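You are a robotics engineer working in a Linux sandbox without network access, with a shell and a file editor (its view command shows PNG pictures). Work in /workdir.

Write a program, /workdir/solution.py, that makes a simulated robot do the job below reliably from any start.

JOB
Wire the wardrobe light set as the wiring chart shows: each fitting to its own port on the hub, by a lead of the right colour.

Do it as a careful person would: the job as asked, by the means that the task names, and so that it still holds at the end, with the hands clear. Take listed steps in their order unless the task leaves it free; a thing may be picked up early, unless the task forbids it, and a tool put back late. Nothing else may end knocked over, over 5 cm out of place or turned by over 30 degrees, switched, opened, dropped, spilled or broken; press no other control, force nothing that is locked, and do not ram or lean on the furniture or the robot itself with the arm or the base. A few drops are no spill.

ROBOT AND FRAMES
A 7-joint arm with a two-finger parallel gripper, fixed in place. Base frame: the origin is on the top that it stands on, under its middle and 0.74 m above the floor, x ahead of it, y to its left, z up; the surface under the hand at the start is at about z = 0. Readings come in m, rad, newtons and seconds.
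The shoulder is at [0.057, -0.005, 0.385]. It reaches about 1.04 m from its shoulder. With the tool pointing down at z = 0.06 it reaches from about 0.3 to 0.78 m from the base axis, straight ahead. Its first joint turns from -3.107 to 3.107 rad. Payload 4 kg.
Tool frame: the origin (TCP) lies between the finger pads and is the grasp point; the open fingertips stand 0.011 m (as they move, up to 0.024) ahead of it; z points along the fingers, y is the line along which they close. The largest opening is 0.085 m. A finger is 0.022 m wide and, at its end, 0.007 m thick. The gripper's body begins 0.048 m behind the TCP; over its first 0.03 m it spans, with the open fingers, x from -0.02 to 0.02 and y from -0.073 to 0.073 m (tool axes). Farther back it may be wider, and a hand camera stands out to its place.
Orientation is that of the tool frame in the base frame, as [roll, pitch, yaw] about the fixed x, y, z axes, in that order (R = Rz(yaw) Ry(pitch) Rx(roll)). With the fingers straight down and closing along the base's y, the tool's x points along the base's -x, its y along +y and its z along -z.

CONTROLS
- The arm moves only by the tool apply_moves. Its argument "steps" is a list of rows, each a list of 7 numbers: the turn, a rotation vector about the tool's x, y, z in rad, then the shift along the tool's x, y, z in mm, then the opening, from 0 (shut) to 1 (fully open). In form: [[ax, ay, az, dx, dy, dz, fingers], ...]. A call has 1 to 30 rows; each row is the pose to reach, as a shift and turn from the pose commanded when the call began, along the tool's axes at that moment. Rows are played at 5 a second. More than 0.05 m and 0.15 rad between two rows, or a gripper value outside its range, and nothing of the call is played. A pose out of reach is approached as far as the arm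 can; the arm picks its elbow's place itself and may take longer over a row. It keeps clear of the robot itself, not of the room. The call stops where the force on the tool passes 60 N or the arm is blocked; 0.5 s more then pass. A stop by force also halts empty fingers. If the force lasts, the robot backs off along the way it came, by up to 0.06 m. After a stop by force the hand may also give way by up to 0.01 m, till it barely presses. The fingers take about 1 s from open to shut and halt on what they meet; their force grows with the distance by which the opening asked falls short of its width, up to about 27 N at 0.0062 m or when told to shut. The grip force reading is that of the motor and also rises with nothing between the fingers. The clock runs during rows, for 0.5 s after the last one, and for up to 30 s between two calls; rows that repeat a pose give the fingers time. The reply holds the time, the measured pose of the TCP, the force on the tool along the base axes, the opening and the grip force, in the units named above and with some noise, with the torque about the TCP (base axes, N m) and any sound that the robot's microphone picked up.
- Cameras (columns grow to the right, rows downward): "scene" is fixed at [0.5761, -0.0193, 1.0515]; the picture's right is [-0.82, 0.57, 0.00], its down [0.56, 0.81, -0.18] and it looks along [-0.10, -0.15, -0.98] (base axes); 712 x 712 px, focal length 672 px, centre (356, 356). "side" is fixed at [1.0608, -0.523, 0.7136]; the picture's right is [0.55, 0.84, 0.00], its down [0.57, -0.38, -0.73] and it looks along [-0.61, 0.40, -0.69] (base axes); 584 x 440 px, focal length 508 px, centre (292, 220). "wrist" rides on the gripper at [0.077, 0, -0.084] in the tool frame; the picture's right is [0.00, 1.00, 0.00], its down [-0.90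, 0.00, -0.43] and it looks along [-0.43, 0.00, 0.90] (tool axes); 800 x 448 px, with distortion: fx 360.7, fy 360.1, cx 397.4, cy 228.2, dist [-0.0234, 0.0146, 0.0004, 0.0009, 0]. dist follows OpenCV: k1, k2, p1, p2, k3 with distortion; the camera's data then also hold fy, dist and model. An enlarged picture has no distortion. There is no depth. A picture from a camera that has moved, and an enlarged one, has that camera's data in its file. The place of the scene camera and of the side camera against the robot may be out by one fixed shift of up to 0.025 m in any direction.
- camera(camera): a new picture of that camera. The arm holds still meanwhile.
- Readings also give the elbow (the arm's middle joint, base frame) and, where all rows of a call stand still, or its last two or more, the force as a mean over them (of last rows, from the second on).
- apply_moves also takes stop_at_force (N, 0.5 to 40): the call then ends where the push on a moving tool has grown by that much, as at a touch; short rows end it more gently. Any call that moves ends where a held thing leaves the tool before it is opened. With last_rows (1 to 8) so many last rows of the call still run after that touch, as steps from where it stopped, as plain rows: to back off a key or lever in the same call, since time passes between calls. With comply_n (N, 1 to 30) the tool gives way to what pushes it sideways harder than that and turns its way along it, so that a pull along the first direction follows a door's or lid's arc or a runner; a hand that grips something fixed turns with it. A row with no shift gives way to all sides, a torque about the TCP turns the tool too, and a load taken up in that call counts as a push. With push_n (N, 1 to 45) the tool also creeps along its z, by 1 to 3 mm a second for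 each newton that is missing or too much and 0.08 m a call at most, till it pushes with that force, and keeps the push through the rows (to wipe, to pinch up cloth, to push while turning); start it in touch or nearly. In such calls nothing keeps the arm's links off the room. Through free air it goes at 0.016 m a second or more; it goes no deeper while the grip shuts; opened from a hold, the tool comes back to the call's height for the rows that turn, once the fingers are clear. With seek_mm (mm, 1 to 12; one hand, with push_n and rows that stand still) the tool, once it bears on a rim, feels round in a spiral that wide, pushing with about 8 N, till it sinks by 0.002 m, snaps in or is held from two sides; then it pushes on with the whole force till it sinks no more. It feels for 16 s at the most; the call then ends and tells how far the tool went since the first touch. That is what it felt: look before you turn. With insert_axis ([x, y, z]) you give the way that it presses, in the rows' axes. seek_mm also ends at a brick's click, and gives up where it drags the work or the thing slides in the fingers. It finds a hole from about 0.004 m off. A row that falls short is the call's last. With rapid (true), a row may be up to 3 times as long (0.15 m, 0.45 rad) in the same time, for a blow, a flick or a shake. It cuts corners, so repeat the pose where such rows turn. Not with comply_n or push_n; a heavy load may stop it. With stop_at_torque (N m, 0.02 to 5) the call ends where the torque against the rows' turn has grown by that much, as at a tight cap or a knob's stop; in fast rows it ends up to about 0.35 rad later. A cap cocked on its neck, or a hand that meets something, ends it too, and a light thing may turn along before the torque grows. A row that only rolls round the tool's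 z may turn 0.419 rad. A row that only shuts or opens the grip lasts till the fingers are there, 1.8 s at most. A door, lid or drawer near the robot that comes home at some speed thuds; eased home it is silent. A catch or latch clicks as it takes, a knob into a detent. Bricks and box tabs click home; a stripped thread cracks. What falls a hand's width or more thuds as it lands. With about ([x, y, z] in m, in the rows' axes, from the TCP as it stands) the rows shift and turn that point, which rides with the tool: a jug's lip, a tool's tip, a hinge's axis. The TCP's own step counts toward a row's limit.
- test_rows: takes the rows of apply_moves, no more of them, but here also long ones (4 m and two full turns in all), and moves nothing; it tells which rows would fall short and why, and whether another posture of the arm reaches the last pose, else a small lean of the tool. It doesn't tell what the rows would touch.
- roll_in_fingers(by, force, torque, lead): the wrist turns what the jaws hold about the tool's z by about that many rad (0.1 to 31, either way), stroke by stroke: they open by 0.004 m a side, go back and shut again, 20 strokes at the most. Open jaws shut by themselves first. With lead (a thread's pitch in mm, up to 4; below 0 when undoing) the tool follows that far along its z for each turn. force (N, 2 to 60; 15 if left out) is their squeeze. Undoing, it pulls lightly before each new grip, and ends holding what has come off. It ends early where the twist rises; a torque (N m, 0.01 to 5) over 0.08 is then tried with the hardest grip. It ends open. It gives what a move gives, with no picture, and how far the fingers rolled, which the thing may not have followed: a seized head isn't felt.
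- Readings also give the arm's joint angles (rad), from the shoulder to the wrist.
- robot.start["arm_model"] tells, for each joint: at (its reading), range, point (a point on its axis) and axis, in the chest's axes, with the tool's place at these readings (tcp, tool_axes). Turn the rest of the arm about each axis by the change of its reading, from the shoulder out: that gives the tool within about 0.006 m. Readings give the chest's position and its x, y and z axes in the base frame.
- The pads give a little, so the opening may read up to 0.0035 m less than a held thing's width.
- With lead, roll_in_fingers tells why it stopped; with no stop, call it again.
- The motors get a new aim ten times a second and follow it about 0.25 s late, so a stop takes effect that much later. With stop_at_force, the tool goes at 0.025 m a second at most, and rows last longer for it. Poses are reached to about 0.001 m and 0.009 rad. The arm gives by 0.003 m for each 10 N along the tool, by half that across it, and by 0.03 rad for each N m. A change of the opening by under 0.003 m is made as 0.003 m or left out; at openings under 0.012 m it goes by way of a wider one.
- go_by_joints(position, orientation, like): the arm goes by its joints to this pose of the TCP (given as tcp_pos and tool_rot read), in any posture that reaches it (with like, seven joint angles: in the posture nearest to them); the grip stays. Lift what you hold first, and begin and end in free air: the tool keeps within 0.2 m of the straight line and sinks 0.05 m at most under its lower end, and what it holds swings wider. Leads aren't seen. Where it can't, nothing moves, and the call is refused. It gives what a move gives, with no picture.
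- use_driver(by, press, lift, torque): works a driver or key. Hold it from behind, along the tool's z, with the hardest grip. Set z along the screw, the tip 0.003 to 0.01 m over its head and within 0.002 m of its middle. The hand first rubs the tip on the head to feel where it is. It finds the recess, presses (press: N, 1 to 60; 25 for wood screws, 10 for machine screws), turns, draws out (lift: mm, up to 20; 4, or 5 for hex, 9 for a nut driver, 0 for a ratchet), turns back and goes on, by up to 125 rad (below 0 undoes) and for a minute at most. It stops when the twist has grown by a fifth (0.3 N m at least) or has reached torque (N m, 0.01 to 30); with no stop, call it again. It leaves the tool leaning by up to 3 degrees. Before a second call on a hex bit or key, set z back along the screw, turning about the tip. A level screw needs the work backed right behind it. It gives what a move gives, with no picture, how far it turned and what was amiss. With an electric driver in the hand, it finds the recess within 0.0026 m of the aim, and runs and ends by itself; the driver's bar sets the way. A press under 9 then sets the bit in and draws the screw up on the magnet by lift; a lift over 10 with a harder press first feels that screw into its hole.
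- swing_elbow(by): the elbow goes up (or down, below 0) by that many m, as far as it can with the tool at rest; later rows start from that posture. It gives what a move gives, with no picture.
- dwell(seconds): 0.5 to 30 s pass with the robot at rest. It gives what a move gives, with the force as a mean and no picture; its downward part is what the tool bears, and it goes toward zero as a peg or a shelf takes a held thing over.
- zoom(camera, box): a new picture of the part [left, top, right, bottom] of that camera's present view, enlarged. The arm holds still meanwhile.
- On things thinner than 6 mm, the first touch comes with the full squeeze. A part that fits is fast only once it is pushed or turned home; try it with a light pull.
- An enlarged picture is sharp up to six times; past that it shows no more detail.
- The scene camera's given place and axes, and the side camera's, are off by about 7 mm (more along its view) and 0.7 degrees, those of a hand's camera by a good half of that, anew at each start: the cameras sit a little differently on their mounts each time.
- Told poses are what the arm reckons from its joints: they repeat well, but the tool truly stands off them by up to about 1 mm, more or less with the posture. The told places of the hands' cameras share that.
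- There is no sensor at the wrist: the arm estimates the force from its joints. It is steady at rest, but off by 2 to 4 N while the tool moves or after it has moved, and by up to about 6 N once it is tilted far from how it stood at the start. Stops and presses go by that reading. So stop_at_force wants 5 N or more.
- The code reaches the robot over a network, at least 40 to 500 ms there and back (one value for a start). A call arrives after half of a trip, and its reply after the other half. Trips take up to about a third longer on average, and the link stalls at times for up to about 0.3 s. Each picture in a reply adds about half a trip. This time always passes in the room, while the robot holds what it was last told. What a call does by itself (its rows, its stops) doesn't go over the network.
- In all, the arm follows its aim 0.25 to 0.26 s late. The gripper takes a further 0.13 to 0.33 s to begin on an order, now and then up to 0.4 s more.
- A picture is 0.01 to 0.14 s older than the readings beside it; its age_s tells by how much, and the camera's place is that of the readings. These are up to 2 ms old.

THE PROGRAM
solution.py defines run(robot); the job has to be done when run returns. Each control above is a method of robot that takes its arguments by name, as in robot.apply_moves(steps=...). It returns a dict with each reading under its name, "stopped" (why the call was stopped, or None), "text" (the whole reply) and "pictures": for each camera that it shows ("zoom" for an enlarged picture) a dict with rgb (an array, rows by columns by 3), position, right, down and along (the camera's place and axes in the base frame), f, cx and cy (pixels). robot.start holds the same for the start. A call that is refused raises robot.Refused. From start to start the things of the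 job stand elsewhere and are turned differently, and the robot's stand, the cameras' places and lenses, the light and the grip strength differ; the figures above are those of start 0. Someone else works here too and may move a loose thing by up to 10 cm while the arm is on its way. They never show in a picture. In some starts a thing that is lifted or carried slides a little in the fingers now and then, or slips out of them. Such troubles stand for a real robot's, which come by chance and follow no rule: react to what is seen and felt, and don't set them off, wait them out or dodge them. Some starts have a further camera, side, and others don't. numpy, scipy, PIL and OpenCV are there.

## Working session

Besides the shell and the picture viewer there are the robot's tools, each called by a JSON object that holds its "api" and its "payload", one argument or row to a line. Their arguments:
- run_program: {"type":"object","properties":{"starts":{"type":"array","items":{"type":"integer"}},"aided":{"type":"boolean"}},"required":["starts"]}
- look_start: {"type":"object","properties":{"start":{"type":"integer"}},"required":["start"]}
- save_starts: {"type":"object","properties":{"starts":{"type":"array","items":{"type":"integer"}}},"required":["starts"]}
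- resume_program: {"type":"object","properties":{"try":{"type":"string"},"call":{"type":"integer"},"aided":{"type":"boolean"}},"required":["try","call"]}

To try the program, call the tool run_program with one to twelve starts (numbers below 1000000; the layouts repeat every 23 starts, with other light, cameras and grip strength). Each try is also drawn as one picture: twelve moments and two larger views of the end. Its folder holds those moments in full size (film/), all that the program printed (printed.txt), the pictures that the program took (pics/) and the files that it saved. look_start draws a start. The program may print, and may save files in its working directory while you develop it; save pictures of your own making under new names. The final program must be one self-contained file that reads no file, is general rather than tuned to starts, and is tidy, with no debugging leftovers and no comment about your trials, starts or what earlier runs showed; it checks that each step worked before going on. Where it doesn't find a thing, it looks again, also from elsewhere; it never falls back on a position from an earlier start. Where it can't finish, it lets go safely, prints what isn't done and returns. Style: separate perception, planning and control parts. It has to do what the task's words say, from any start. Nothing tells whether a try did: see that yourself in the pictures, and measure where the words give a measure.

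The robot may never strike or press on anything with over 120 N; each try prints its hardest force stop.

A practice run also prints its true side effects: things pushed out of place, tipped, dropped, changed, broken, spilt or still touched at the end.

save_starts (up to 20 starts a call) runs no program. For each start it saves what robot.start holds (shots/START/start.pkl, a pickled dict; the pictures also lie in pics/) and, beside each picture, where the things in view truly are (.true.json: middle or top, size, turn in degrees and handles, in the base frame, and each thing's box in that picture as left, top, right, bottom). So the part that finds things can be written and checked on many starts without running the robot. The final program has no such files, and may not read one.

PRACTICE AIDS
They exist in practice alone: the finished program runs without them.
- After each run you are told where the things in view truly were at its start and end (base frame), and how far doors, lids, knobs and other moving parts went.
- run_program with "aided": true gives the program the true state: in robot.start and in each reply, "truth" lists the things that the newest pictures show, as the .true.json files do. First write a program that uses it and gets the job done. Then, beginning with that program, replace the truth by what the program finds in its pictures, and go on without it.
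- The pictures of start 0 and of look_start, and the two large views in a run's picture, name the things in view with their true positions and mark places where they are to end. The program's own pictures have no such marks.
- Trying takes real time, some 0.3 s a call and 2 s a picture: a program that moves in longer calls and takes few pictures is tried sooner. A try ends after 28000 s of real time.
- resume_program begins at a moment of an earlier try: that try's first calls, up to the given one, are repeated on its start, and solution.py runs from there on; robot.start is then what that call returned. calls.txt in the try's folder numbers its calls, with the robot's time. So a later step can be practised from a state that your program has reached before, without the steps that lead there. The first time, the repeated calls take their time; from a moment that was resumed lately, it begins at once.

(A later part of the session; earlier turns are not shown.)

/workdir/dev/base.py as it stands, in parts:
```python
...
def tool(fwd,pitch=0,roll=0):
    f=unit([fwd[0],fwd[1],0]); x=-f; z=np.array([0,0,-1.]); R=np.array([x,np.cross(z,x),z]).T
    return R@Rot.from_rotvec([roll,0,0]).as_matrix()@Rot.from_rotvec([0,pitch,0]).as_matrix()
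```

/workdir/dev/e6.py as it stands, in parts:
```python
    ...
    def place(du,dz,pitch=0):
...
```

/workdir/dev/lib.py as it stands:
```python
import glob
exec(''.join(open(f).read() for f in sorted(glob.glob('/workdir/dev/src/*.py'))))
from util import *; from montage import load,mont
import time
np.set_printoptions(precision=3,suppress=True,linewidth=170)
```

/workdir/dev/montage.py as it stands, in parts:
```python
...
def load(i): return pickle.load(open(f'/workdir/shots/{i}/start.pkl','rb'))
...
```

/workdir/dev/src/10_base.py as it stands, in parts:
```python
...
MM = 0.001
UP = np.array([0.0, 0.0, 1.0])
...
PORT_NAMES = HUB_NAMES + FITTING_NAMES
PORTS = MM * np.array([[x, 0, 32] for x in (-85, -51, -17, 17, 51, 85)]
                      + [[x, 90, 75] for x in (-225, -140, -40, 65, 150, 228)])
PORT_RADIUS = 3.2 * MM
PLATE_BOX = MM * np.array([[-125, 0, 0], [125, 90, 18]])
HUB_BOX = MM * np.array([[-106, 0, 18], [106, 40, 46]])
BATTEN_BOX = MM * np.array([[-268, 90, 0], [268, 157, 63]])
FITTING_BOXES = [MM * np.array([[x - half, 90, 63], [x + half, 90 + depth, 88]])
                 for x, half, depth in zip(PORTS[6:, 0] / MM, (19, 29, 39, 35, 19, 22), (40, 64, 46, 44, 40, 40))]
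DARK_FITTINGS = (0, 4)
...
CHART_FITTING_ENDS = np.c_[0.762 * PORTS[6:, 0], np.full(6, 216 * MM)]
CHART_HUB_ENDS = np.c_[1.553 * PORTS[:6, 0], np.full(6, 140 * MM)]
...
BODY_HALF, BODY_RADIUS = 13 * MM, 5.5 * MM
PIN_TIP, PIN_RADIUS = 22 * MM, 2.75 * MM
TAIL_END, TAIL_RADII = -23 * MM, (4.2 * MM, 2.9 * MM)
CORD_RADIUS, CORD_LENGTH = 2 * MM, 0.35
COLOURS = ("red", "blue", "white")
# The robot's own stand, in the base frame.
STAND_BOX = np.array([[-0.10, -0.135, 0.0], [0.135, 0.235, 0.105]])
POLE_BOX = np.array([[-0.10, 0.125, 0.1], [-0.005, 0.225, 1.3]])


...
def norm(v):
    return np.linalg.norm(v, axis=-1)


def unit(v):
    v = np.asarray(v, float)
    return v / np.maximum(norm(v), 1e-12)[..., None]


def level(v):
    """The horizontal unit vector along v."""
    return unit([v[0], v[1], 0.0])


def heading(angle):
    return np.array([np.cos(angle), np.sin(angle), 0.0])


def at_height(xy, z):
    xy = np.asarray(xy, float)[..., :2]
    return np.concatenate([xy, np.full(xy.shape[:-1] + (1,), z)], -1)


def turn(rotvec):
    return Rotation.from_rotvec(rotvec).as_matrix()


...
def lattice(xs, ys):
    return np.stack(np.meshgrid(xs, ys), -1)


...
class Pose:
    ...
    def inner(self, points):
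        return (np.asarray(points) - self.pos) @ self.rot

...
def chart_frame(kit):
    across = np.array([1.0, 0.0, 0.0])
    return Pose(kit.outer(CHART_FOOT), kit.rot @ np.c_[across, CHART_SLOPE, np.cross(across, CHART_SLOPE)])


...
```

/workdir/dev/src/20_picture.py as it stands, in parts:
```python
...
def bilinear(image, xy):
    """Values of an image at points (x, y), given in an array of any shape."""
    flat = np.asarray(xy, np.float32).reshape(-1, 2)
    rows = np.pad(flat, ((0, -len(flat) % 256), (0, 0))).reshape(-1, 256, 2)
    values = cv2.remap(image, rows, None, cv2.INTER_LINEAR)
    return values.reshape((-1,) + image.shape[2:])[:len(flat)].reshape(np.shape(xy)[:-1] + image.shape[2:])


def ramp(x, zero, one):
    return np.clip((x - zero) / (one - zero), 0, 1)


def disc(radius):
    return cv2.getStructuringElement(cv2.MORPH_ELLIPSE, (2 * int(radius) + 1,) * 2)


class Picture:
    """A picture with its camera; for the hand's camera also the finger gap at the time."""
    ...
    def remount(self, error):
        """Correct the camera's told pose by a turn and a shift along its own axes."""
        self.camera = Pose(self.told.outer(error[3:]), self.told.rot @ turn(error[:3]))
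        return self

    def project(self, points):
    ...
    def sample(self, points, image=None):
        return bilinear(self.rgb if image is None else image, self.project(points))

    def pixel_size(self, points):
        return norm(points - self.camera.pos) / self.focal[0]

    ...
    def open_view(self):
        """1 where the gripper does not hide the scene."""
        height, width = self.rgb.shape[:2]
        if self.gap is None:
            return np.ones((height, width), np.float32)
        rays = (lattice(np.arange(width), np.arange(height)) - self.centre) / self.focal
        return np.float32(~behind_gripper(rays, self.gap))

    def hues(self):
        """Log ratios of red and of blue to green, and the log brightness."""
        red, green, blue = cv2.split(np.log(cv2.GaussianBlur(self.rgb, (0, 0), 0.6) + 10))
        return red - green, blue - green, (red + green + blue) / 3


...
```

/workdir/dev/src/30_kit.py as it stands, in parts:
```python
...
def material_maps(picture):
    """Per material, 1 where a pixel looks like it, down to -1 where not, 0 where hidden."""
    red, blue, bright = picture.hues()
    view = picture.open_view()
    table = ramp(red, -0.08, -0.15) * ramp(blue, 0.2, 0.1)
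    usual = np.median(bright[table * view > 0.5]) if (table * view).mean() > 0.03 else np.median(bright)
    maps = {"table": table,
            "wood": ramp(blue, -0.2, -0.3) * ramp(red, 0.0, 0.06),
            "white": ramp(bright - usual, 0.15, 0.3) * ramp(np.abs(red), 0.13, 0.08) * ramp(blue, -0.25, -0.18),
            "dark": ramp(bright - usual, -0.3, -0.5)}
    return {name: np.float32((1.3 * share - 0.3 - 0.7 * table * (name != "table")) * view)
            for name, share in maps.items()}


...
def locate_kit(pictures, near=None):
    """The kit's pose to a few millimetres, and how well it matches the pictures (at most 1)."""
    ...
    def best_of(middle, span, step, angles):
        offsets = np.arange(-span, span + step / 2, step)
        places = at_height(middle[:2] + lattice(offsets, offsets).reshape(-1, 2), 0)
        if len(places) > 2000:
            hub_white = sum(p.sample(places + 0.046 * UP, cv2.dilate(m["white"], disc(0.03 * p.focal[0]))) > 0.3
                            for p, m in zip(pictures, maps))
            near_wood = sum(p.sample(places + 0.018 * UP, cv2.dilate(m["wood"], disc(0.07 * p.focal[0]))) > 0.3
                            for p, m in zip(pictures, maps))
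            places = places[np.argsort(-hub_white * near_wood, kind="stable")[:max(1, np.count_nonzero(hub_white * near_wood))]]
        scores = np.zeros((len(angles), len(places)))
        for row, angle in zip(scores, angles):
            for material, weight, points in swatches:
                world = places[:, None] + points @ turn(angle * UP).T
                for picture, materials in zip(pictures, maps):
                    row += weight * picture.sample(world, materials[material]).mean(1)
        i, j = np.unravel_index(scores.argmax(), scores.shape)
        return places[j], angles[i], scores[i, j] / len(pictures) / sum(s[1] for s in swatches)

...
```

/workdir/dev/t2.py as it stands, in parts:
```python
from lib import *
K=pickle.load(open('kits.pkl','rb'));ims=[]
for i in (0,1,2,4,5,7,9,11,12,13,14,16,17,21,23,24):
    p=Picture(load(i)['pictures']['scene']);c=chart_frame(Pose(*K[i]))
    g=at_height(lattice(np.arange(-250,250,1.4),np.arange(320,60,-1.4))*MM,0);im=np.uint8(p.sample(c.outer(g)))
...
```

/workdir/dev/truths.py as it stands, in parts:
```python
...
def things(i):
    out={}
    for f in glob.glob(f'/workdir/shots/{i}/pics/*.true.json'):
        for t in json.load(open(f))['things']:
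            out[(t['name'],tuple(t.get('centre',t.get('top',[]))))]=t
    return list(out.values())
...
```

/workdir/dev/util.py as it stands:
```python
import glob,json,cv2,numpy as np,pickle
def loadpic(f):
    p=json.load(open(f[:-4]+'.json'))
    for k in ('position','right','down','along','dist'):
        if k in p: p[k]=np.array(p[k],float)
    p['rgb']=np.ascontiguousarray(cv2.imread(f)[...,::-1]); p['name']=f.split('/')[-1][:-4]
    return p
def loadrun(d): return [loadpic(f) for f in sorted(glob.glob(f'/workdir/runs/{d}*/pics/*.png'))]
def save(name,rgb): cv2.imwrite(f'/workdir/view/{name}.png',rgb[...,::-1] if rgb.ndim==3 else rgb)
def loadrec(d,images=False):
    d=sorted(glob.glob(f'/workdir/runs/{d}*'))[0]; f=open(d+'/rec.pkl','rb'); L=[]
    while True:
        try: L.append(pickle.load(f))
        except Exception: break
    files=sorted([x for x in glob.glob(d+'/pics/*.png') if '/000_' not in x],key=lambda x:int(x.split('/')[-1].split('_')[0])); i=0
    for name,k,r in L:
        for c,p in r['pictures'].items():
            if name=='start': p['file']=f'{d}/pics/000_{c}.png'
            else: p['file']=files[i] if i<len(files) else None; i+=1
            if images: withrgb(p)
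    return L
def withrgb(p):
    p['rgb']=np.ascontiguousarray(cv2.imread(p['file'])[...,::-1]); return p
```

View /workdir/view/a.png

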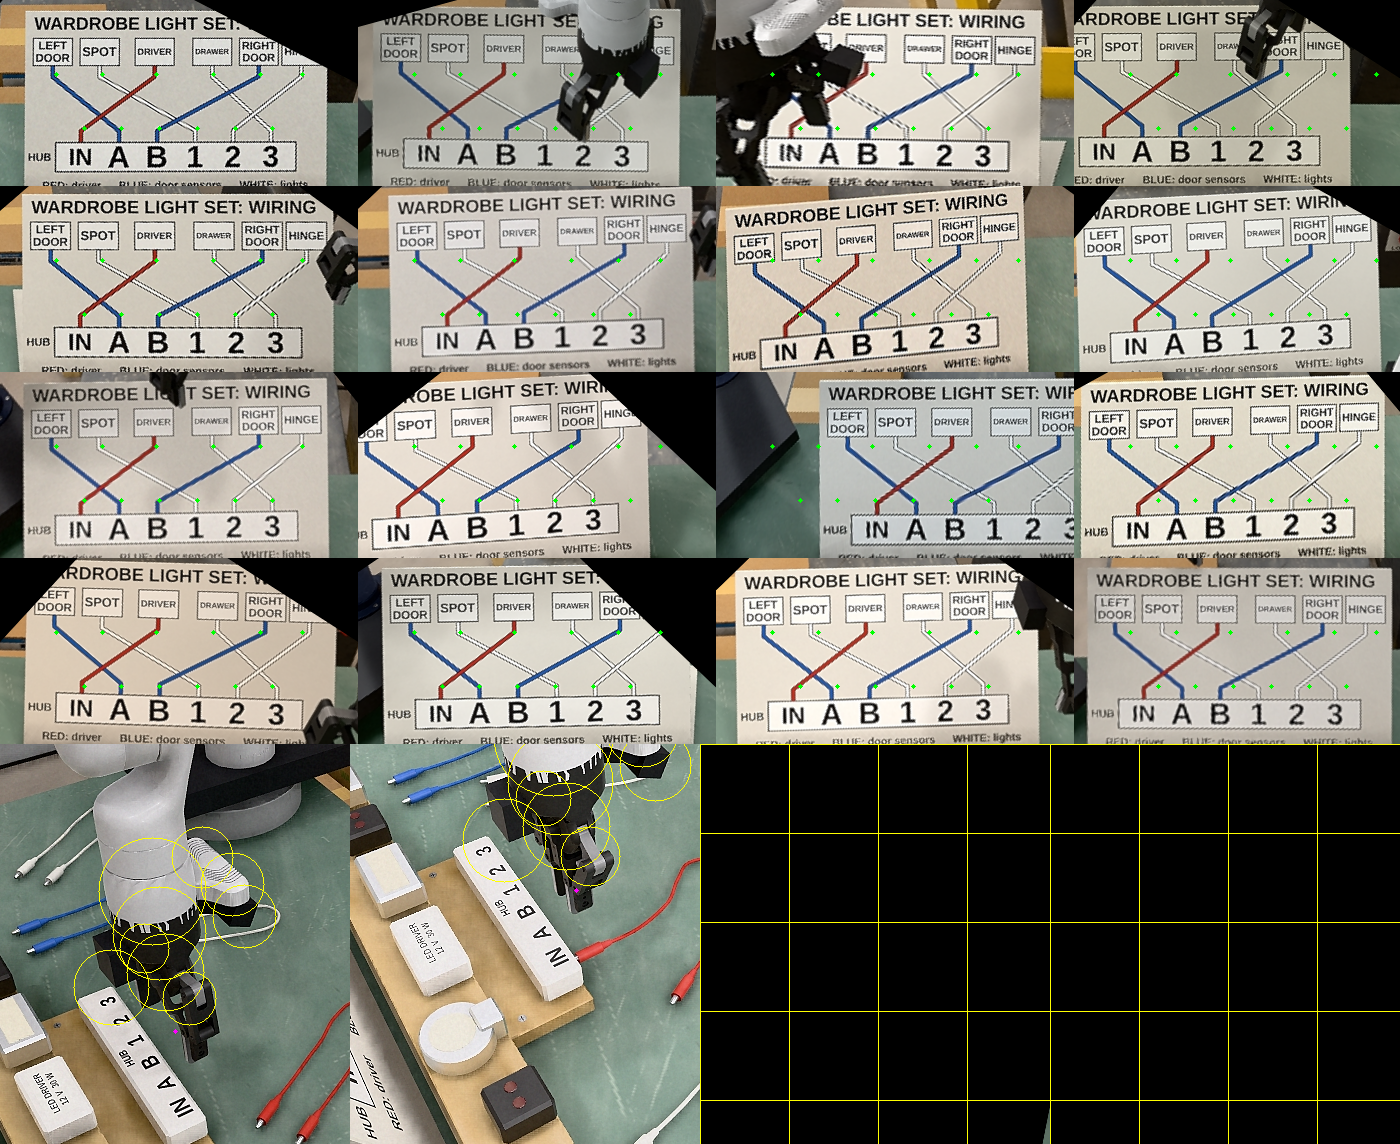

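```bash
cd /workdir/dev
cat > t3.py <<'E'
from lib import *; from truths import things
K=pickle.load(open('kits.pkl','rb'));A=[]
for i in range(28):
    k=Pose(*K[i]);T=things(i);c=np.vstack([t['corners'] for t in T if 'corners' in t]);A.append(k.inner(c))
    last=[t for t in T if t['name']=='white lead'];last=max(last,key=lambda t:k.inner(t['centre'])[0])
    p=Picture(load(i)['pictures']['wrist'],.085);r,b,l=p.hues();v=p.open_view();m=(r<-.06)&(b<.05)&(v>0)
    t0=np.array([np.median(x[m]) for x in (r,b,l)]);o=f'{i} r6 {np.round(np.sort(norm(np.array(last["corners"])[:,:2]-[.06,0]))[[0,-1]],2)} {t0}';seen=set()
    for t in T:
        if 'plug' in t['name'] and t['name'] not in seen and p.sample(np.array(t['centre']),v)>.9:
            g=np.array(t['centre'])+at_height(lattice(np.arange(-9,10),np.arange(-9,10)).reshape(-1,2)*MM,0)
            x=np.c_[p.sample(g,r),p.sample(g,b),p.sample(g,l)]-t0;x=x[np.argsort(-x[:,'rbw'.index(t['name'][0])])[:90]];o+=f" {t['name'][0]}{np.round(np.median(x,0),2)}";seen.add(t['name'])
    print(o)
A=np.vstack(A);print(A.min(0),A.max(0),np.percentile(A,[2,98],axis=0))
E
python3 t3.py
```

```text
0 r6 [0.17 0.29] [-0.134 -0.093  5.038] b[-0.64  0.69 -0.69] w[0.15 0.05 0.49] r[ 1.   -0.02 -0.21]
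1 r6 [0.69 0.75] [-0.118 -0.119  4.809] r[ 1.4  -0.27 -0.94] w[0.16 0.07 0.58] b[-0.43  0.66 -0.38]
2 r6 [0.3  0.46] [-0.119 -0.113  4.897] b[-0.48  0.67 -0.68] w[0.14 0.05 0.44] r[ 1.29 -0.18 -0.84]
3 r6 [0.43 0.5 ] [-0.149 -0.08   5.163] w[0.15 0.06 0.36] r[ 1.44 -0.27 -1.24]
4 r6 [0.4  0.49] [-0.139 -0.118  5.025] b[-0.71  0.71 -0.87] w[0.14 0.05 0.48] r[ 1.31 -0.26 -0.88]
5 r6 [0.21 0.36] [-0.143 -0.131  4.81 ] b[-0.44  0.67 -0.31]
6 r6 [0.32 0.48] [-0.173 -0.08   4.983] w[0.16 0.06 0.48] r[ 1.2  -0.08 -0.73]
7 r6 [0.1  0.26] [-0.138 -0.104  4.929]
8 r6 [0.36 0.4 ] [-0.15  -0.072  4.959] b[-0.57  0.67 -0.68] w[0.15 0.06 0.5 ]
9 r6 [0.27 0.42] [-0.134 -0.099  4.884] r[ 1.19 -0.1  -0.64] w[0.14 0.06 0.48]
10 r6 [0.26 0.43] [-0.111 -0.108  5.   ] b[-0.27  0.62 -0.24] r[ 1.15 -0.1  -0.56] w[0.14 0.06 0.46]
11 r6 [0.18 0.32] [-0.157 -0.078  4.98 ] w[0.15 0.06 0.52] r[ 1.26 -0.1  -0.58] b[-0.44  0.66 -0.25]
12 r6 [0.75 0.85] [-0.111 -0.111  5.111] w[0.11 0.11 0.47] r[ 1.32 -0.17 -0.69] b[-0.44  0.66 -0.23]
13 r6 [0.3  0.46] [-0.177 -0.067  5.073] w[0.14 0.05 0.47] r[ 1.02 -0.04 -0.28]
14 r6 [0.75 0.8 ] [-0.233 -0.037  5.051] w[0.16 0.05 0.49] b[-0.74  0.69 -0.76]
15 r6 [0.39 0.45] [-0.116 -0.098  5.085] b[-0.56  0.68 -0.6 ] w[0.12 0.09 0.49] r[ 1.09 -0.06 -0.36]
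16 r6 [0.28 0.41] [-0.176 -0.079  4.816]
17 r6 [0.19 0.35] [-0.138 -0.134  4.842] w[0.16 0.07 0.58] r[ 1.46 -0.36 -1.22] b[-0.47  0.67 -0.26]
18 r6 [0.24 0.4 ] [-0.119 -0.099  4.931] b[-0.65  0.69 -0.86] w[0.15 0.06 0.49] r[ 1.3  -0.2  -0.89]
19 r6 [0.3  0.42] [-0.119 -0.1    4.957] b[-0.84  0.73 -1.  ] w[0.16 0.06 0.48] r[ 1.34 -0.13 -0.84]
20 r6 [0.73 0.85] [-0.103 -0.12   5.085] w[0.14 0.07 0.43] b[-0.45  0.65 -0.46]
21 r6 [0.77 0.83] [-0.156 -0.072  5.157] r[ 1.11 -0.06 -0.39] b[-0.18  0.15 -0.84]
22 r6 [0.17 0.33] [-0.108 -0.135  4.913] b[-0.77  0.72 -0.83] w[0.16 0.07 0.58] r[ 1.37 -0.33 -0.99]
23 r6 [0.17 0.29] [-0.131 -0.107  5.01 ] w[0.13 0.08 0.52] b[-0.33  0.63 -0.1 ]
24 r6 [0.69 0.75] [-0.184 -0.052  4.996] w[0.14 0.05 0.53] r[ 1.12 -0.08 -0.37] b[-0.26  0.57 -0.02]
25 r6 [0.3  0.46] [-0.113 -0.128  4.981] b[-0.47  0.66 -0.55] w[0.14 0.06 0.51] r[ 1.31 -0.19 -0.76]
26 r6 [0.43 0.5 ] [-0.121 -0.087  4.982] b[-0.5   0.66 -0.49] w[0.15 0.06 0.48]
27 r6 [0.4  0.49] [-0.121 -0.087  4.966] b[-0.3   0.62 -0.29] w[0.15 0.05 0.46]
[-0.523 -0.311  0.002] [0.542 0.199 0.009] [[-0.43  -0.289  0.002]
 [ 0.481  0.12   0.007]]
```

```bash
cd /workdir/dev; python3 - <<'E'
s=open('src/30_kit.py').read()
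s=s.replace('''            places = places[np.argsort(-hub_white * near_wood, kind="stable")[:max(1, np.count_nonzero(hub_white * near_wood))]]
''','''            likely = hub_white * near_wood > 0
            places = places[likely] if likely.any() else places[:1]
''').replace("table = ramp(red, -0.08, -0.15)","table = ramp(red, -0.03, -0.09)")
s+='''def find_port(picture, kit, port, reach):
    """The point of a port's face at which the picture shows its hole, or None."""
    expected = kit.outer(PORTS[port])
    facing = unit(expected - picture.camera.pos) @ kit.rot[:, 1]
    if facing < 0.3:
        return None
    pixel = picture.pixel_size(expected)
    step = np.clip(pixel / 3, 0.08 * MM, 0.2 * MM)

    def square(half):
        offsets = step * np.arange(-round(half / step), round(half / step) + 1)
        return lattice(offsets, offsets)

    radius = norm(square(4.6 * MM))
    template = np.float32(radius > PORT_RADIUS)
    if port - 6 in DARK_FITTINGS:
        template *= radius < PORT_RADIUS + 0.8 * MM
    template = cv2.GaussianBlur(template, (0, 0), sigmaX=0.7 * pixel / step, sigmaY=0.7 * pixel / step / facing)
    face = expected + square(4.6 * MM + reach) @ kit.rot[:, [0, 2]].T
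    patch = np.float32(np.sqrt(picture.sample(face).mean(-1)))
    match = cv2.matchTemplate(patch, template, cv2.TM_CCOEFF_NORMED)
    _, score, _, (col, row) = cv2.minMaxLoc(match)
    inside = 0 < min(row, col) and max(row, col) < len(match) - 1
    return face[row + len(template) // 2, col + len(template) // 2] if score > 0.65 and inside else None


def port_sightings(picture, kit, reach):
    """The ports that show in a picture, and their pixel places."""
    in_view = picture.sample(kit.outer(PORTS), cv2.erode(picture.open_view(), disc(8), borderValue=0)) > 0.99
    found = {port: find_port(picture, kit, port, reach) for port in np.flatnonzero(in_view)}
    ports = [port for port, place in found.items() if place is not None]
    return ports, picture.project(np.reshape([found[port] for port in ports], (-1, 3)))


def calibrate(sightings, kit):
    """From (picture, ports, pixels) triples: the kit's pose, the camera's mounting error and the misfit in pixels."""
    spread = np.r_[[0.002, 0.002, 0.1, 0.03, 0.03, 0.0006], [0.005] * 3, [0.004] * 3,
                   ([0.0006] * 3 + [0.0003] * 3) * len(sightings)]

    def moved(change):
        return Pose(at_height(kit.pos, 0) + change[3:6], turn(change[:3]) @ upright)

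    def misfits(x):
        change = x * spread
        ports = moved(change).outer(PORTS)
        return np.concatenate([(picture.remount(change[6:12] + own).project(ports[seen]) - pixels).ravel()
                               for (picture, seen, pixels), own in zip(sightings, change[12:].reshape(-1, 6))])

    def residuals(x, scale):
        misfit = misfits(x) / 0.25
        return np.r_[misfit / (1 + (misfit / scale) ** 2) ** 0.375, x]

    upright = turn(np.arctan2(kit.rot[1, 0], kit.rot[0, 0]) * UP)
    x = np.zeros(len(spread))
    for scale in (20, 2):
        x = least_squares(residuals, x, args=(scale,), max_nfev=25).x
    misfit = np.median(np.abs(misfits(x)))
    error = (x * spread)[6:12]
    for picture, _, _ in sightings:
        picture.remount(error)
    return moved(x * spread), error, misfit


def chart_frame_lines():
    """Points on the lines round the chart's hub and fittings."""
    def outline(left, right, low, high):
        return np.vstack([lattice(np.arange(left, right, 9), [low, high]).reshape(-1, 2),
                          lattice([left, right], np.arange(low, high, 4)).reshape(-1, 2)])

    boxes = [outline(x - 27.5, x + 27.5, 231, 269) for x in CHART_FITTING_ENDS[:, 0] / MM]
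    return at_height(MM * np.vstack(boxes + [outline(-167.5, 167.5, 84, 125)] * 2), 0)


def ink(picture, width):
    """How much darker each pixel is than the paper round it, from 0 to 1."""
    darkest = picture.rgb.min(-1)
    paper = cv2.morphologyEx(darkest, cv2.MORPH_CLOSE, disc(max(width, 2)))
    return np.float32(ramp((paper - darkest) / (paper + 40), 0.04, 0.3) * picture.open_view())


def locate_chart(picture, kit):
    """The chart's frame, and how much of its printed lines shows there (at most 1)."""
    usual, lines = chart_frame(kit), chart_frame_lines()
    pixel = picture.pixel_size(usual.outer([0, 0.18, 0]))
    marks = ink(picture, 5 * MM / pixel)

    def frame(x, y, angle):
        return Pose(usual.pos + kit.rot @ [x, y, 0], turn(angle * UP) @ usual.rot)

    def ranked(middle, spans, step):
        sharp = cv2.GaussianBlur(marks, (0, 0), max(0.6 * step / pixel, 0.5))
        sharp -= cv2.GaussianBlur(marks, (0, 0), (step + 4 * MM) / pixel)
        xs, ys, angles = (m + np.arange(-s, s + d / 2, d) for m, s, d in zip(middle, spans, (step, step, step / 0.2)))
        places = lattice(xs, ys).reshape(-1, 2)
        shifts = at_height(places, 0) @ kit.rot.T
        scores = np.array([picture.sample(frame(0, 0, a).outer(lines) + shifts[:, None], sharp).mean(1) for a in angles])
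        return sorted(((row.max(), *places[row.argmax()], a) for row, a in zip(scores, angles)), reverse=True)

    rough = ranked((0, 0.02, 0), (0.2, 0.08, 0.3), 4 * MM)[:4]
    chart = frame(*max(ranked(guess[1:], (6 * MM, 6 * MM, 0.025), 0.8 * MM)[0] for guess in rough)[1:])
    return chart, picture.sample(chart.outer(lines), cv2.dilate(marks, disc(1))).mean()


@dataclass(frozen=True)
class Wire:
    hub: int
    fitting: int
    colour: str

    def __str__(self):
        return f"{PORT_NAMES[self.fitting]} to {PORT_NAMES[self.hub]} ({self.colour})"


def read_chart(picture, chart):
    """The wires that the chart shows, or None where it cannot be read with certainty."""
    pixel = picture.pixel_size(chart.outer([0, 0.18, 0]))
    marks = ink(picture, 5 * MM / pixel)
    drawn, lines = np.zeros((6, 6)), {}
    for i, j in itertools.product(range(6), repeat=2):
        line = np.linspace(CHART_FITTING_ENDS[i], CHART_HUB_ENDS[j], 60)
        across = unit(line[-1] - line[0])[::-1] * [1, -1]
        sides = [line[:, None] + side * np.linspace(1, 4, 7)[:, None] * MM * across for side in (-1, 1)]
        edges = [picture.sample(chart.outer(at_height(side, 0)), marks).max(1) for side in sides]
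        drawn[i, j], lines[i, j] = np.mean(np.minimum(*edges) > 0.25), chart.outer(at_height(line, 0))
    wires = []
    for i, j in zip(*linear_sum_assignment(-drawn)):
        if drawn[i, j] < 0.8 or np.delete(drawn[i], j).max() > drawn[i, j] - 0.15:
            return None
        red, _, blue = np.median(picture.sample(lines[i, j]), 0)
        wires.append(Wire(int(j), 6 + int(i), "red" if red > 1.6 * blue else "blue" if blue > 1.5 * red else "white"))
    return wires


'''
open('src/30_kit.py','w').write(s)
s=open('src/10_base.py').read()
s=s.replace('''STAND_BOX = np.array([[-0.10, -0.135, 0.0], [0.135, 0.235, 0.105]])
POLE_BOX = np.array([[-0.10, 0.125, 0.1], [-0.005, 0.225, 1.3]])
''','''STAND_BOXES = [np.array([[-0.10, -0.145, 0.06], [0.13, 0.225, 0.102]]),
               np.array([[-0.09, -0.09, 0.0], [0.09, 0.09, 0.06]]),
               np.array([[-0.095, 0.115, 0.1], [-0.005, 0.21, 1.3]])]
''')
open('src/10_base.py','w').write(s)
E
cat > src/40_leads.py <<'E'
# ----------------------------------------------------------------------------
# Perception: leads
# ----------------------------------------------------------------------------

TABLE_LAYER = 3


def colour_layers(picture, pixel):
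    """How much each pixel looks like a red, blue or white lead, or like the table."""
    red, blue, bright = picture.hues()
    green = (red < -0.04) & (red + blue < -0.09) & (bright > 3.9)
    if green.mean() > 0.04:
        table = [np.median(channel[green]) for channel in (red, blue, bright)]
    else:
        table = [-0.16, -0.08, np.percentile(bright, 90) - 0.5]
    red, blue, bright = red - table[0], blue - table[1], bright - table[2]
    bare = ramp(red, 0.09, 0.05) * ramp(blue, 0.2, 0.12) * ramp(blue, -0.25, -0.15) * ramp(bright, -1.3, -1.0)
    weight = np.float32(bare * ramp(bright, 0.35, 0.2))
    window = (2 * int(0.025 / pixel) + 1,) * 2
    shade = cv2.blur(weight * np.float32(bright), window) / (cv2.blur(weight, window) + 0.02)
    white = np.minimum.reduce([ramp(bright - shade, 0.08, 0.28), ramp(red, 0.04, 0.085), ramp(red, 0.36, 0.28),
                               ramp(blue, -0.12, -0.05), ramp(blue, 0.3, 0.2)])
    return np.float32(np.dstack([ramp(red, 0.4, 0.75) * ramp(red + blue, 0.25, 0.5),
                                 ramp(blue, 0.17, 0.42) * ramp(bright, -1.6, -1.3) * ramp(red, 0.25, 0.1),
                                 white, bare]))


@dataclass(eq=False)
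class Plug:
    colour: str
    centre: np.ndarray
    axis: np.ndarray
    score: float = 0.0

    def at(self, along):
        return self.centre + np.multiply.outer(along, self.axis)


def plug_likeness(sample, centres, axes):
    """How much a colour layer, read by sample(points), looks like a plug at each pose (at most 1)."""
    sides = unit(np.cross(UP, axes))

    def cover(alongs, acrosses):
        along, across = MM * lattice(alongs, acrosses).reshape(-1, 2).T
        return sample(centres[..., None, :] + along[:, None] * axes[..., None, :]
                      + across[:, None] * sides[..., None, :]).mean(-1)

    body = cover([-11, -5, 0, 5, 11], [-3.8, 0, 3.8])
    left, right = cover([-10, -3, 4, 11], [7.8]), cover([-10, -3, 4, 11], [-7.8])
    tail = 0.5 * cover([-15, -18], [-2.6, 2.6]) + 0.5 * cover([-21, -24, -27, -30], [0])
    ahead = 0.5 * cover([15.5, 18], [-4.4, 4.4]) + 0.5 * cover([24, 27, 30], [-1, 1])
    return (1.6 * body - 1 + 0.4 * tail - 0.4 * ahead - 0.15 * cover([-17, -21], [-5.8, 5.8])
            - 0.4 * np.minimum(left, right) - 0.15 * np.maximum(left, right))


class TableMap:
    """The table seen from above, pieced together from pictures; a cell is a millimetre wide."""

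    LOW, SIZE, HEIGHT = np.array([-0.72, -0.52]), (860, 1440), 3.5 * MM

    def __init__(self, kit):
        self.kit = kit
        self.layers = np.zeros(self.SIZE + (4,), np.float32)
        self.quality = np.zeros(self.SIZE, np.float32)
        self.source = np.zeros(self.SIZE, np.uint8)
        self.cameras = []

    def places(self, cells):
        return self.kit.outer(at_height(self.LOW + MM * np.asarray(cells), self.HEIGHT))

    def cells(self, places):
        return (self.kit.inner(places)[..., :2] - self.LOW) / MM

    def sample(self, places, image):
        return bilinear(image, self.cells(places))

    def add(self, picture, hidden, pale):
        """Paste a picture in, but for its hidden part; in its pale part white leads cannot be told."""
        rows, cols = self.SIZE
        places = self.places(lattice(np.arange(1.5, cols, 4), np.arange(1.5, rows, 4)))
        rays = places - picture.camera.pos
        quality = (rays[..., 2] / norm(rays)) ** 2 * MM / picture.pixel_size(places)
        pixels, quality = (cv2.resize(np.float32(x), (cols, rows)) for x in (picture.project(places), quality))
        pixel = 1.2 * picture.camera.pos[2] / picture.focal[0]
        layers = colour_layers(picture, pixel)
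        broad = cv2.morphologyEx(np.uint8(layers[..., 2] > 0.3), cv2.MORPH_OPEN, np.ones((int(0.03 / pixel),) * 2))
        layers[..., 2] *= ~pale & (cv2.dilate(broad, disc(3)) == 0)
        quality *= cv2.remap(picture.open_view() * ~hidden, pixels, None, cv2.INTER_LINEAR) > 0.99
        better = quality > self.quality
        self.layers[better] = cv2.remap(layers, pixels, None, cv2.INTER_LINEAR)[better]
        self.quality[better] = quality[better]
        self.source[better] = len(self.cameras)
        self.cameras.append(picture.camera.pos)

    def top(self):
        """Where the table is."""
        bare = cv2.morphologyEx(np.uint8(self.layers[..., TABLE_LAYER] > 0.5), cv2.MORPH_OPEN, np.ones((9, 9)))
        _, labels, stats, _ = cv2.connectedComponentsWithStats(cv2.dilate(bare, np.ones((25, 25))))
        areas = np.r_[0, stats[1:, cv2.CC_STAT_AREA]]
        points = cv2.findNonZero(bare * (areas > 0.15 * areas.max())[labels])
        mask = np.zeros(self.SIZE, np.uint8)
        if points is not None:
            cv2.fillConvexPoly(mask, cv2.convexHull(points), 1)
        return mask

    def resting_place(self, place, radius):
        """Where a thing that shows at a place truly lies, as it may rest on the kit."""
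        col, row = np.clip(np.int32(self.cells(place)), 0, np.array(self.SIZE[::-1]) - 1)
        ray = self.cameras[self.source[row, col]] - place
        points = place + np.outer((np.arange(0.1, radius - 1e-4, -0.5 * MM) - place[2]) / ray[2], ray)
        return points[np.argmax(points[:, 2] <= support_height(self.kit, points) + radius + 1e-4)]


def support_height(kit, places):
    """The height of the table or of the kit's top at each place."""
    flat = kit.inner(places)[..., :2]
    return np.max([box[1, 2] * ((flat > box[0, :2]) & (flat < box[1, :2])).all(-1)
                   for box in (PLATE_BOX, HUB_BOX, BATTEN_BOX, *FITTING_BOXES)], 0)


def find_plugs(table, layer, colour):
    """The plugs of one colour on the map, the clearest first."""
    thick = cv2.GaussianBlur(layer, (0, 0), 3.0)
    cells = 2 * np.argwhere(thick[::2, ::2] > 0.68)[:4000, ::-1]
    if not len(cells):
        return []

    def sample(points):
        return table.sample(points, layer)

    def best_axes(centres, angles):
        axes = np.array([heading(angle) for angle in angles])
        scores = plug_likeness(sample, centres[:, None], axes[None])
        return scores.max(1), angles[scores.argmax(1)]

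    centres = table.places(cells)
    scores, angles = best_axes(centres, np.arange(0, 2 * np.pi, np.pi / 18))
    nudges = at_height(0.7 * MM * lattice(np.arange(-3, 4), np.arange(-3, 4)).reshape(-1, 2), 0)
    plugs = []
    while scores.max() > 0.35:
        k = scores.argmax()
        fine, fine_angles = best_axes(centres[k] + nudges, angles[k] + np.linspace(-0.15, 0.15, 11))
        plug = Plug(colour, centres[k] + nudges[fine.argmax()], heading(fine_angles[fine.argmax()]), fine.max())
        offsets = centres - plug.centre
        scores[(np.abs(offsets @ plug.axis) < 0.026) & (norm(np.cross(offsets, plug.axis)) < 0.008)] = 0
        if plug.score > 0.5:
            plugs.append(plug)
    return plugs


@dataclass(eq=False)
class Cord:
    """A stretch of cord, from a plug (if one was seen) to wherever it could be followed."""
    colour: str
    points: np.ndarray
    plug: Plug = None
    far_plug: Plug = None

    STEP = 4 * MM

    @property
    def length(self):
        return self.STEP * (len(self.points) - 1)


def cord_gains(table, layer):
    """What following a cord gains at each cell: most on its middle, a loss on the bare table."""
    near = cv2.GaussianBlur(layer, (0, 0), 1.1)
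    ridge = near - 0.35 * cv2.GaussianBlur(layer, (0, 0), 3.0)
    return np.float32(np.minimum(2.0 * ridge, 1.1 + 0.3 * ridge) - 0.3 - 0.7 * table.layers[..., TABLE_LAYER] * (1 - near))


def follow_cord(table, gains, start, direction, ends=(), blind_steps=0):
    """The smooth line along which a cord runs on from a point, and the plug among ends at which it arrives."""
    bends = np.array([-0.42, -0.28, -0.16, -0.07, 0, 0.07, 0.16, 0.28, 0.42])
    paths = start[None, None]
    angles, totals = np.array([np.arctan2(direction[1], direction[0])]), np.zeros(1)
    best = (0.0, paths[0], None)
    for step in range(1, int(1.1 * CORD_LENGTH / Cord.STEP)):
        angles = (angles[:, None] + bends).ravel()
        parents = np.repeat(np.arange(len(paths)), len(bends))
        ways = np.c_[np.cos(angles), np.sin(angles), np.zeros(len(angles))]
        places = paths[parents, -1] + Cord.STEP * ways
        gain = (table.sample(places, gains) + table.sample(places - 0.5 * Cord.STEP * ways, gains)) / 2
        if step <= blind_steps:
            gain = np.maximum(gain, 0)
        if step > 8:
            gain -= 1.2 * (norm(paths[parents, :-6] - places[:, None]).min(1) < 2.8 * MM)
        for plug in ends:
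            gain -= 1.5 * (norm(places[:, None] - plug.at(MM * np.array([-14, -7, 0, 7]))).min(1) < 5 * MM)
        totals = totals[parents] + gain - 5 * np.tile(bends, len(paths)) ** 2
        order = np.argsort(-totals)
        keys = np.round(np.c_[places[order, :2] / (2 * MM), angles[order] / 0.2])
        keep = order[np.sort(np.unique(keys, axis=0, return_index=True)[1])[:70]]
        paths = np.concatenate([paths[parents[keep]], places[keep, None]], 1)
        angles, totals, ways = angles[keep], totals[keep], ways[keep]
        if totals[0] > best[0]:
            best = (totals[0], paths[0], None)
        misfit = abs(step * Cord.STEP - CORD_LENGTH)
        for plug in ends if misfit < 0.06 else ():
            arrived = np.flatnonzero((norm(paths[:, -1] - plug.at(TAIL_END)) < 4.5 * MM) & (ways @ plug.axis > 0.7))
            if len(arrived) and totals[arrived[0]] + 25 - 200 * misfit > best[0]:
                best = (totals[arrived[0]] + 25 - 200 * misfit, paths[arrived[0]], plug)
        if totals[0] < best[0] - (30 if best[2] else 9):
            break
    return best[1], best[2]


class Scene:
    """What lies on the table: loose plugs with their cords, and the free room between them."""

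    def __init__(self, table, colours):
        self.table = table
        top = table.top()
        self.layers = {colour: table.layers[..., k] * top for k, colour in enumerate(COLOURS)}
        self.leads = np.float32(table.layers[..., :3].max(-1))
        bare = cv2.medianBlur(np.uint8(table.layers[..., TABLE_LAYER] > 0.3), 9) * top
        leads = cv2.morphologyEx(np.uint8(self.leads > 0.6), cv2.MORPH_OPEN, np.ones((2, 2)))
        self.clearance = MM * cv2.distanceTransform(bare * (1 - leads), cv2.DIST_L2, 3)
        self.gains = {colour: cord_gains(table, self.layers[colour]) for colour in colours}
        self.cords = []
        for colour in colours:
            plugs = find_plugs(table, self.layers[colour], colour)[:10]
            for plug in plugs:
                points, far_plug = follow_cord(table, self.gains[colour], plug.at(TAIL_END), -plug.axis,
                                               [other for other in plugs if other is not plug])
                self.cords.append(Cord(colour, points, plug, far_plug))
            for plug in plugs:
                plug.centre = table.resting_place(plug.centre, BODY_RADIUS)

    def room_at(self, places):
        return self.table.sample(places, self.clearance)

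    def leads_at(self, places, colour=None):
        return self.table.sample(places, self.layers[colour] if colour else self.leads)


def plug_outline(centre, axis, eye, parts):
    """Points on a plug's outline as seen from the eye, and points just outside them."""
    toward = eye - centre - ((eye - centre) @ axis) * axis
    near, side = unit(toward), unit(np.cross(axis, toward))
    behind = (eye - centre) @ axis < 0
    on, off = [], []

    def flanks(alongs, radii):
        for sign in (-1, 1):
            lean = radii / norm(toward)
            outward = np.outer(lean, near) + np.outer(sign * np.sqrt(1 - lean ** 2), side)
            on.append(centre + np.outer(alongs, axis) + radii[:, None] * outward)
            off.append(outward)

    def rim(along, radius, angles, end):
        half = 1 if behind == (end > 0) else -1
        points = centre + along * axis + radius * (np.outer(half * np.cos(angles), near) + np.outer(np.sin(angles), side))
        tangents = np.outer(-half * np.sin(angles), near) + np.outer(np.cos(angles), side)
        outward = unit(np.cross(tangents, eye - points))
        on.append(points)
        off.append(outward * np.sign(end * outward @ axis)[:, None])

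    rim(BODY_HALF, BODY_RADIUS - 0.1 * MM, np.linspace(-1.3, 1.3, 14), 1)
    rim(-BODY_HALF, BODY_RADIUS - 0.1 * MM, np.outer([-1, 1], np.linspace(1.0, 1.45, 5)).ravel(), -1)
    alongs = np.linspace(-16 * MM, TAIL_END + MM, 7)
    flanks(alongs, np.interp(alongs, [TAIL_END, -BODY_HALF], TAIL_RADII[::-1]))
    if "body" in parts:
        flanks(np.linspace(-12 * MM, 12 * MM, 16), np.full(16, BODY_RADIUS))
    coloured = sum(map(len, on))
    if "pin" in parts:
        flanks(np.linspace(17.5 * MM, 19 * MM, 3), np.full(3, PIN_RADIUS))
        ball = centre + (PIN_TIP - PIN_RADIUS) * axis
        onward = unit(np.cross(eye - ball, side))
        angles = np.linspace(-1.2, 1.2, 9)
        outward = np.outer(np.cos(angles), onward * np.sign(onward @ axis)) + np.outer(np.sin(angles), side)
        on.append(ball + PIN_RADIUS * outward)
        off.append(outward)
    return np.vstack(on), np.vstack(off), coloured


def edge_strengths(picture, colour, points, outward, coloured, offsets):
    """How well an edge of the plug shows at offsets outward from each outline point."""
    width = max(0.9 * picture.pixel_size(points[0]), 0.15 * MM)
    inner, outer = (picture.sample(points[:, None] + (offsets + d)[:, None] * outward[:, None]) for d in (-width, width))
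    change = np.sqrt(inner + 5) - np.sqrt(outer + 5)
    tint = {"red": [1.0, -0.8, -0.2], "blue": [-0.6, -0.4, 1.0], "white": [0.8, -0.3, 0.5]}[colour]
    strength = np.maximum(change @ tint, 0.3 * norm(change))
    strength[coloured:] = 0.6 * norm(change[coloured:])
    return strength


def fit_outline(pictures, colour, pose_of, start, spread, parts, reaches):
    """Fit a plug's outline to the pictures' edges.

    pose_of(x) gives the centre and the axis; x is expected within spread of zero.
    Returns x and the share of the outline that lies on an edge.
    """
    x = np.array(start, float)
    for reach in reaches:
        offsets = np.linspace(-reach, reach, 31)
        slopes, gaps, weights = [], [], []
        for picture in pictures:
            points, outward, coloured = plug_outline(*pose_of(x), picture.camera.pos, parts)
            strength = edge_strengths(picture, colour, points, outward, coloured, offsets)
            strength *= np.exp(-0.5 * (offsets / reach) ** 2)
            gaps.append(offsets[strength.argmax(1)])
            weights.append(ramp(strength.max(1), 0.15, 0.7))
            slopes.append(np.array([((plug_outline(*pose_of(x + d), picture.camera.pos, parts)[0] - points) * outward).sum(1)
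                                    for d in 1e-3 * np.diag(spread)]).T / 1e-3)
        slopes, gaps, weights = np.clip(np.vstack(slopes), -0.05, 0.05), np.concatenate(gaps), np.concatenate(weights)
        change, scale = np.zeros(len(x)), max(0.2 * reach, 0.15 * MM)
        for _ in range(6):
            trust = weights / (1 + ((gaps - slopes @ change) / scale) ** 2) / (2 * scale) ** 2
            change = np.linalg.solve(slopes.T * trust @ slopes + np.eye(len(x)), slopes.T * trust @ gaps - x / spread)
        x += change * spread
    return x, np.mean((weights > 0.3) & (np.abs(gaps - slopes @ change) < 0.4 * MM))


def measure_plug(pictures, seen):
    """A lying plug's pose from close pictures; seen is how the first picture shows it."""
    layers = [np.ascontiguousarray(colour_layers(p, p.pixel_size(seen.centre))[..., COLOURS.index(seen.colour)])
              for p in pictures]
    ray = unit(pictures[0].camera.pos - seen.centre)
    heights, slopes = np.arange(0.005, 0.1, MM), np.linspace(-0.6, 0.6, 13)
    centres = seen.centre + np.outer((heights - seen.centre[2]) / ray[2], ray)
    axes = unit(seen.axis + np.outer(slopes, ray))
    scores = np.mean([plug_likeness(lambda points: picture.sample(points, layer), centres[:, None], axes[None])
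                      for picture, layer in zip(pictures, layers)], 0)
    i, j = np.unravel_index(np.argmax(scores - heights[:, None] - 0.15 * np.abs(slopes)), scores.shape)
    side = level(np.cross(UP, axes[j]))

    def pose_of(x):
        return centres[i] + x[:3], unit(axes[j] + x[3] * side + x[4] * UP)

    x, share = fit_outline(pictures, seen.colour, pose_of, np.zeros(5), np.array([0.004, 0.004, 0.006, 0.2, 0.3]),
                           ["body"], MM * np.array([2.5, 1.6, 1.0, 0.7, 0.7]))
    return Plug(seen.colour, *pose_of(x), share * (scores[i, j] > 0.45))


def measure_held_plug(picture, tool, held):
    """The pose in the tool's frame of the plug between the fingers, which was last known as held."""
    def pose_of(x):
        return tool.outer(held.centre + x[:3]), tool.rot @ turn([0, x[3], 0]) @ held.axis

    loose = np.array([0.004, 0.001, 0.004, 0.12])
    fits = [fit_outline([picture], held.colour, pose_of, [along, 0, 0, 0], loose, ["pin"], MM * np.array([1.8, 1.2, 0.7, 0.5]))
            for along in MM * np.array([0, -3, 3, -6, 6])]
    x, share = max(fits, key=lambda fit: fit[1] - 0.02 * norm(fit[0] / loose))
    return Plug(held.colour, held.centre + x[:3], turn([0, x[3], 0]) @ held.axis, share)


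E
cat > t4.py <<'E'
from lib import *; from truths import things
K=pickle.load(open('kits.pkl','rb'));C={}
for i in range(28):
    p=Picture(load(i)['pictures']['scene']);k=Pose(*K[i]);t=time.time();c,s=locate_chart(p,k);C[i]=(c.pos,c.rot)
    w=read_chart(p,c);print(i,np.round(k.inner(c.pos)[:2]*1000),'%.2f %.2f %.1fs'%((k.rot.T@c.rot)[1,0],s,time.time()-t),w and ''.join(f'{x.hub}{x.colour[0]}' for x in w),end=' | ')
pickle.dump(C,open('charts.pkl','wb'))
P={p['name'][:3]:p for p in loadrun('005')};kit=Pose(*K[0]);S=[]
for n in ('010','070','077','084','063'):
    p=Picture(P[n],.085);t=time.time()
    if not S: kit,sc=locate_kit([p],kit);print(kit.pos,sc)
    else: p.remount(err)
    S.append((p,*port_sightings(p,kit,.012)));kit,err,m=calibrate(S,kit);print(len(S[-1][1]),kit.pos*1000,err*1000,m,time.time()-t)
p=Picture(P['087'],.085).remount(err);c,s=locate_chart(p,kit);print(kit.inner(c.pos),s,[str(w) for w in read_chart(p,c) or []])
E
python3 t4.py
```

```text
0 [ -4. 164.] -0.00 0.94 4.1s 1b3w0r5w2b4w | 1 [-20. 167.] -0.01 0.70 3.9s None | 2 [ -8. 167.] -0.02 0.74 3.9s None | 3 [-44. 159.] -0.03 0.52 4.0s None | 4 [-76. 171.] 0.01 0.85 4.1s None | 5 [-34. 147.] 0.01 0.56 3.8s None | 6 [  1. 170.] 0.03 0.82 4.0s None | 7 [ 15. 171.] 0.03 0.73 3.8s None | 8 [-12. 167.] 0.03 1.00 3.9s 1b3w0r5w2b4w | 9 [-16. 165.] 0.06 1.00 4.0s 1b3w0r5w2b4w | 10 [-80. 173.] 0.02 0.54 3.7s None | 11 [-28. 167.] 0.06 0.81 3.9s None | 12 [ -3. 165.] 0.02 0.79 3.8s 1b3w0r5w2b4w | 13 [-50. 167.] 0.06 0.66 3.8s None | 14 [113. 152.] 0.01 0.53 3.7s None | 15 [-115.  171.] 0.03 0.65 4.1s None | 16 [-22. 167.] 0.03 0.78 2.8s None | 17 [ -8. 150.] -0.05 0.53 2.0s None | 18 [ -8. 169.] 0.02 0.49 2.0s None | 19 [ -4. 162.] 0.02 0.96 2.1s 1b3w0r5w2b4w | 20 [ 16. 239.] -0.03 0.54 2.0s None | 21 [ -1.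 167.] 0.02 0.69 4.0s None | 22 [ 33. 167.] -0.03 0.35 3.8s None | 23 [ -8. 167.] 0.03 0.91 4.1s 1b3w0r5w2b4w | 24 [-20. 165.] -0.00 0.89 4.1s 1b3w0r5w2b4w | 25 [ -4. 166.] -0.01 0.38 4.0s None | 26 [-68. 162.] -0.03 0.49 4.1s None | 27 [-73. 169.] 0.03 0.93 4.0s 1b3w0r5w2b4w | [ 0.438 -0.301  0.   ] 0.5883652104271783
9 [ 438.84  -302.478    0.003] [-1.531  3.802  4.577 -0.016 -0.13   0.071] 0.03272390495298794 0.21002817153930664
8 [ 439.429 -307.906    0.012] [-0.085  5.29   4.472  0.465  3.477  4.423] 0.039974359960382344 0.06938815116882324
9 [ 439.281 -308.16     0.023] [-0.745  5.856  2.953  0.438  3.439  4.706] 0.05840285358050323 0.11233997344970703
6 [ 439.285 -308.204   -0.276] [-0.844  5.855  3.079  0.442  3.322  4.967] 0.053310190200306806 0.14586949348449707
6 [ 439.244 -308.261   -0.295] [-0.865  6.184  3.089  0.408  3.384  4.914] 0.05492564097016839 0.28257179260253906
[-0.     0.167 -0.   ] 0.7399652 []
```

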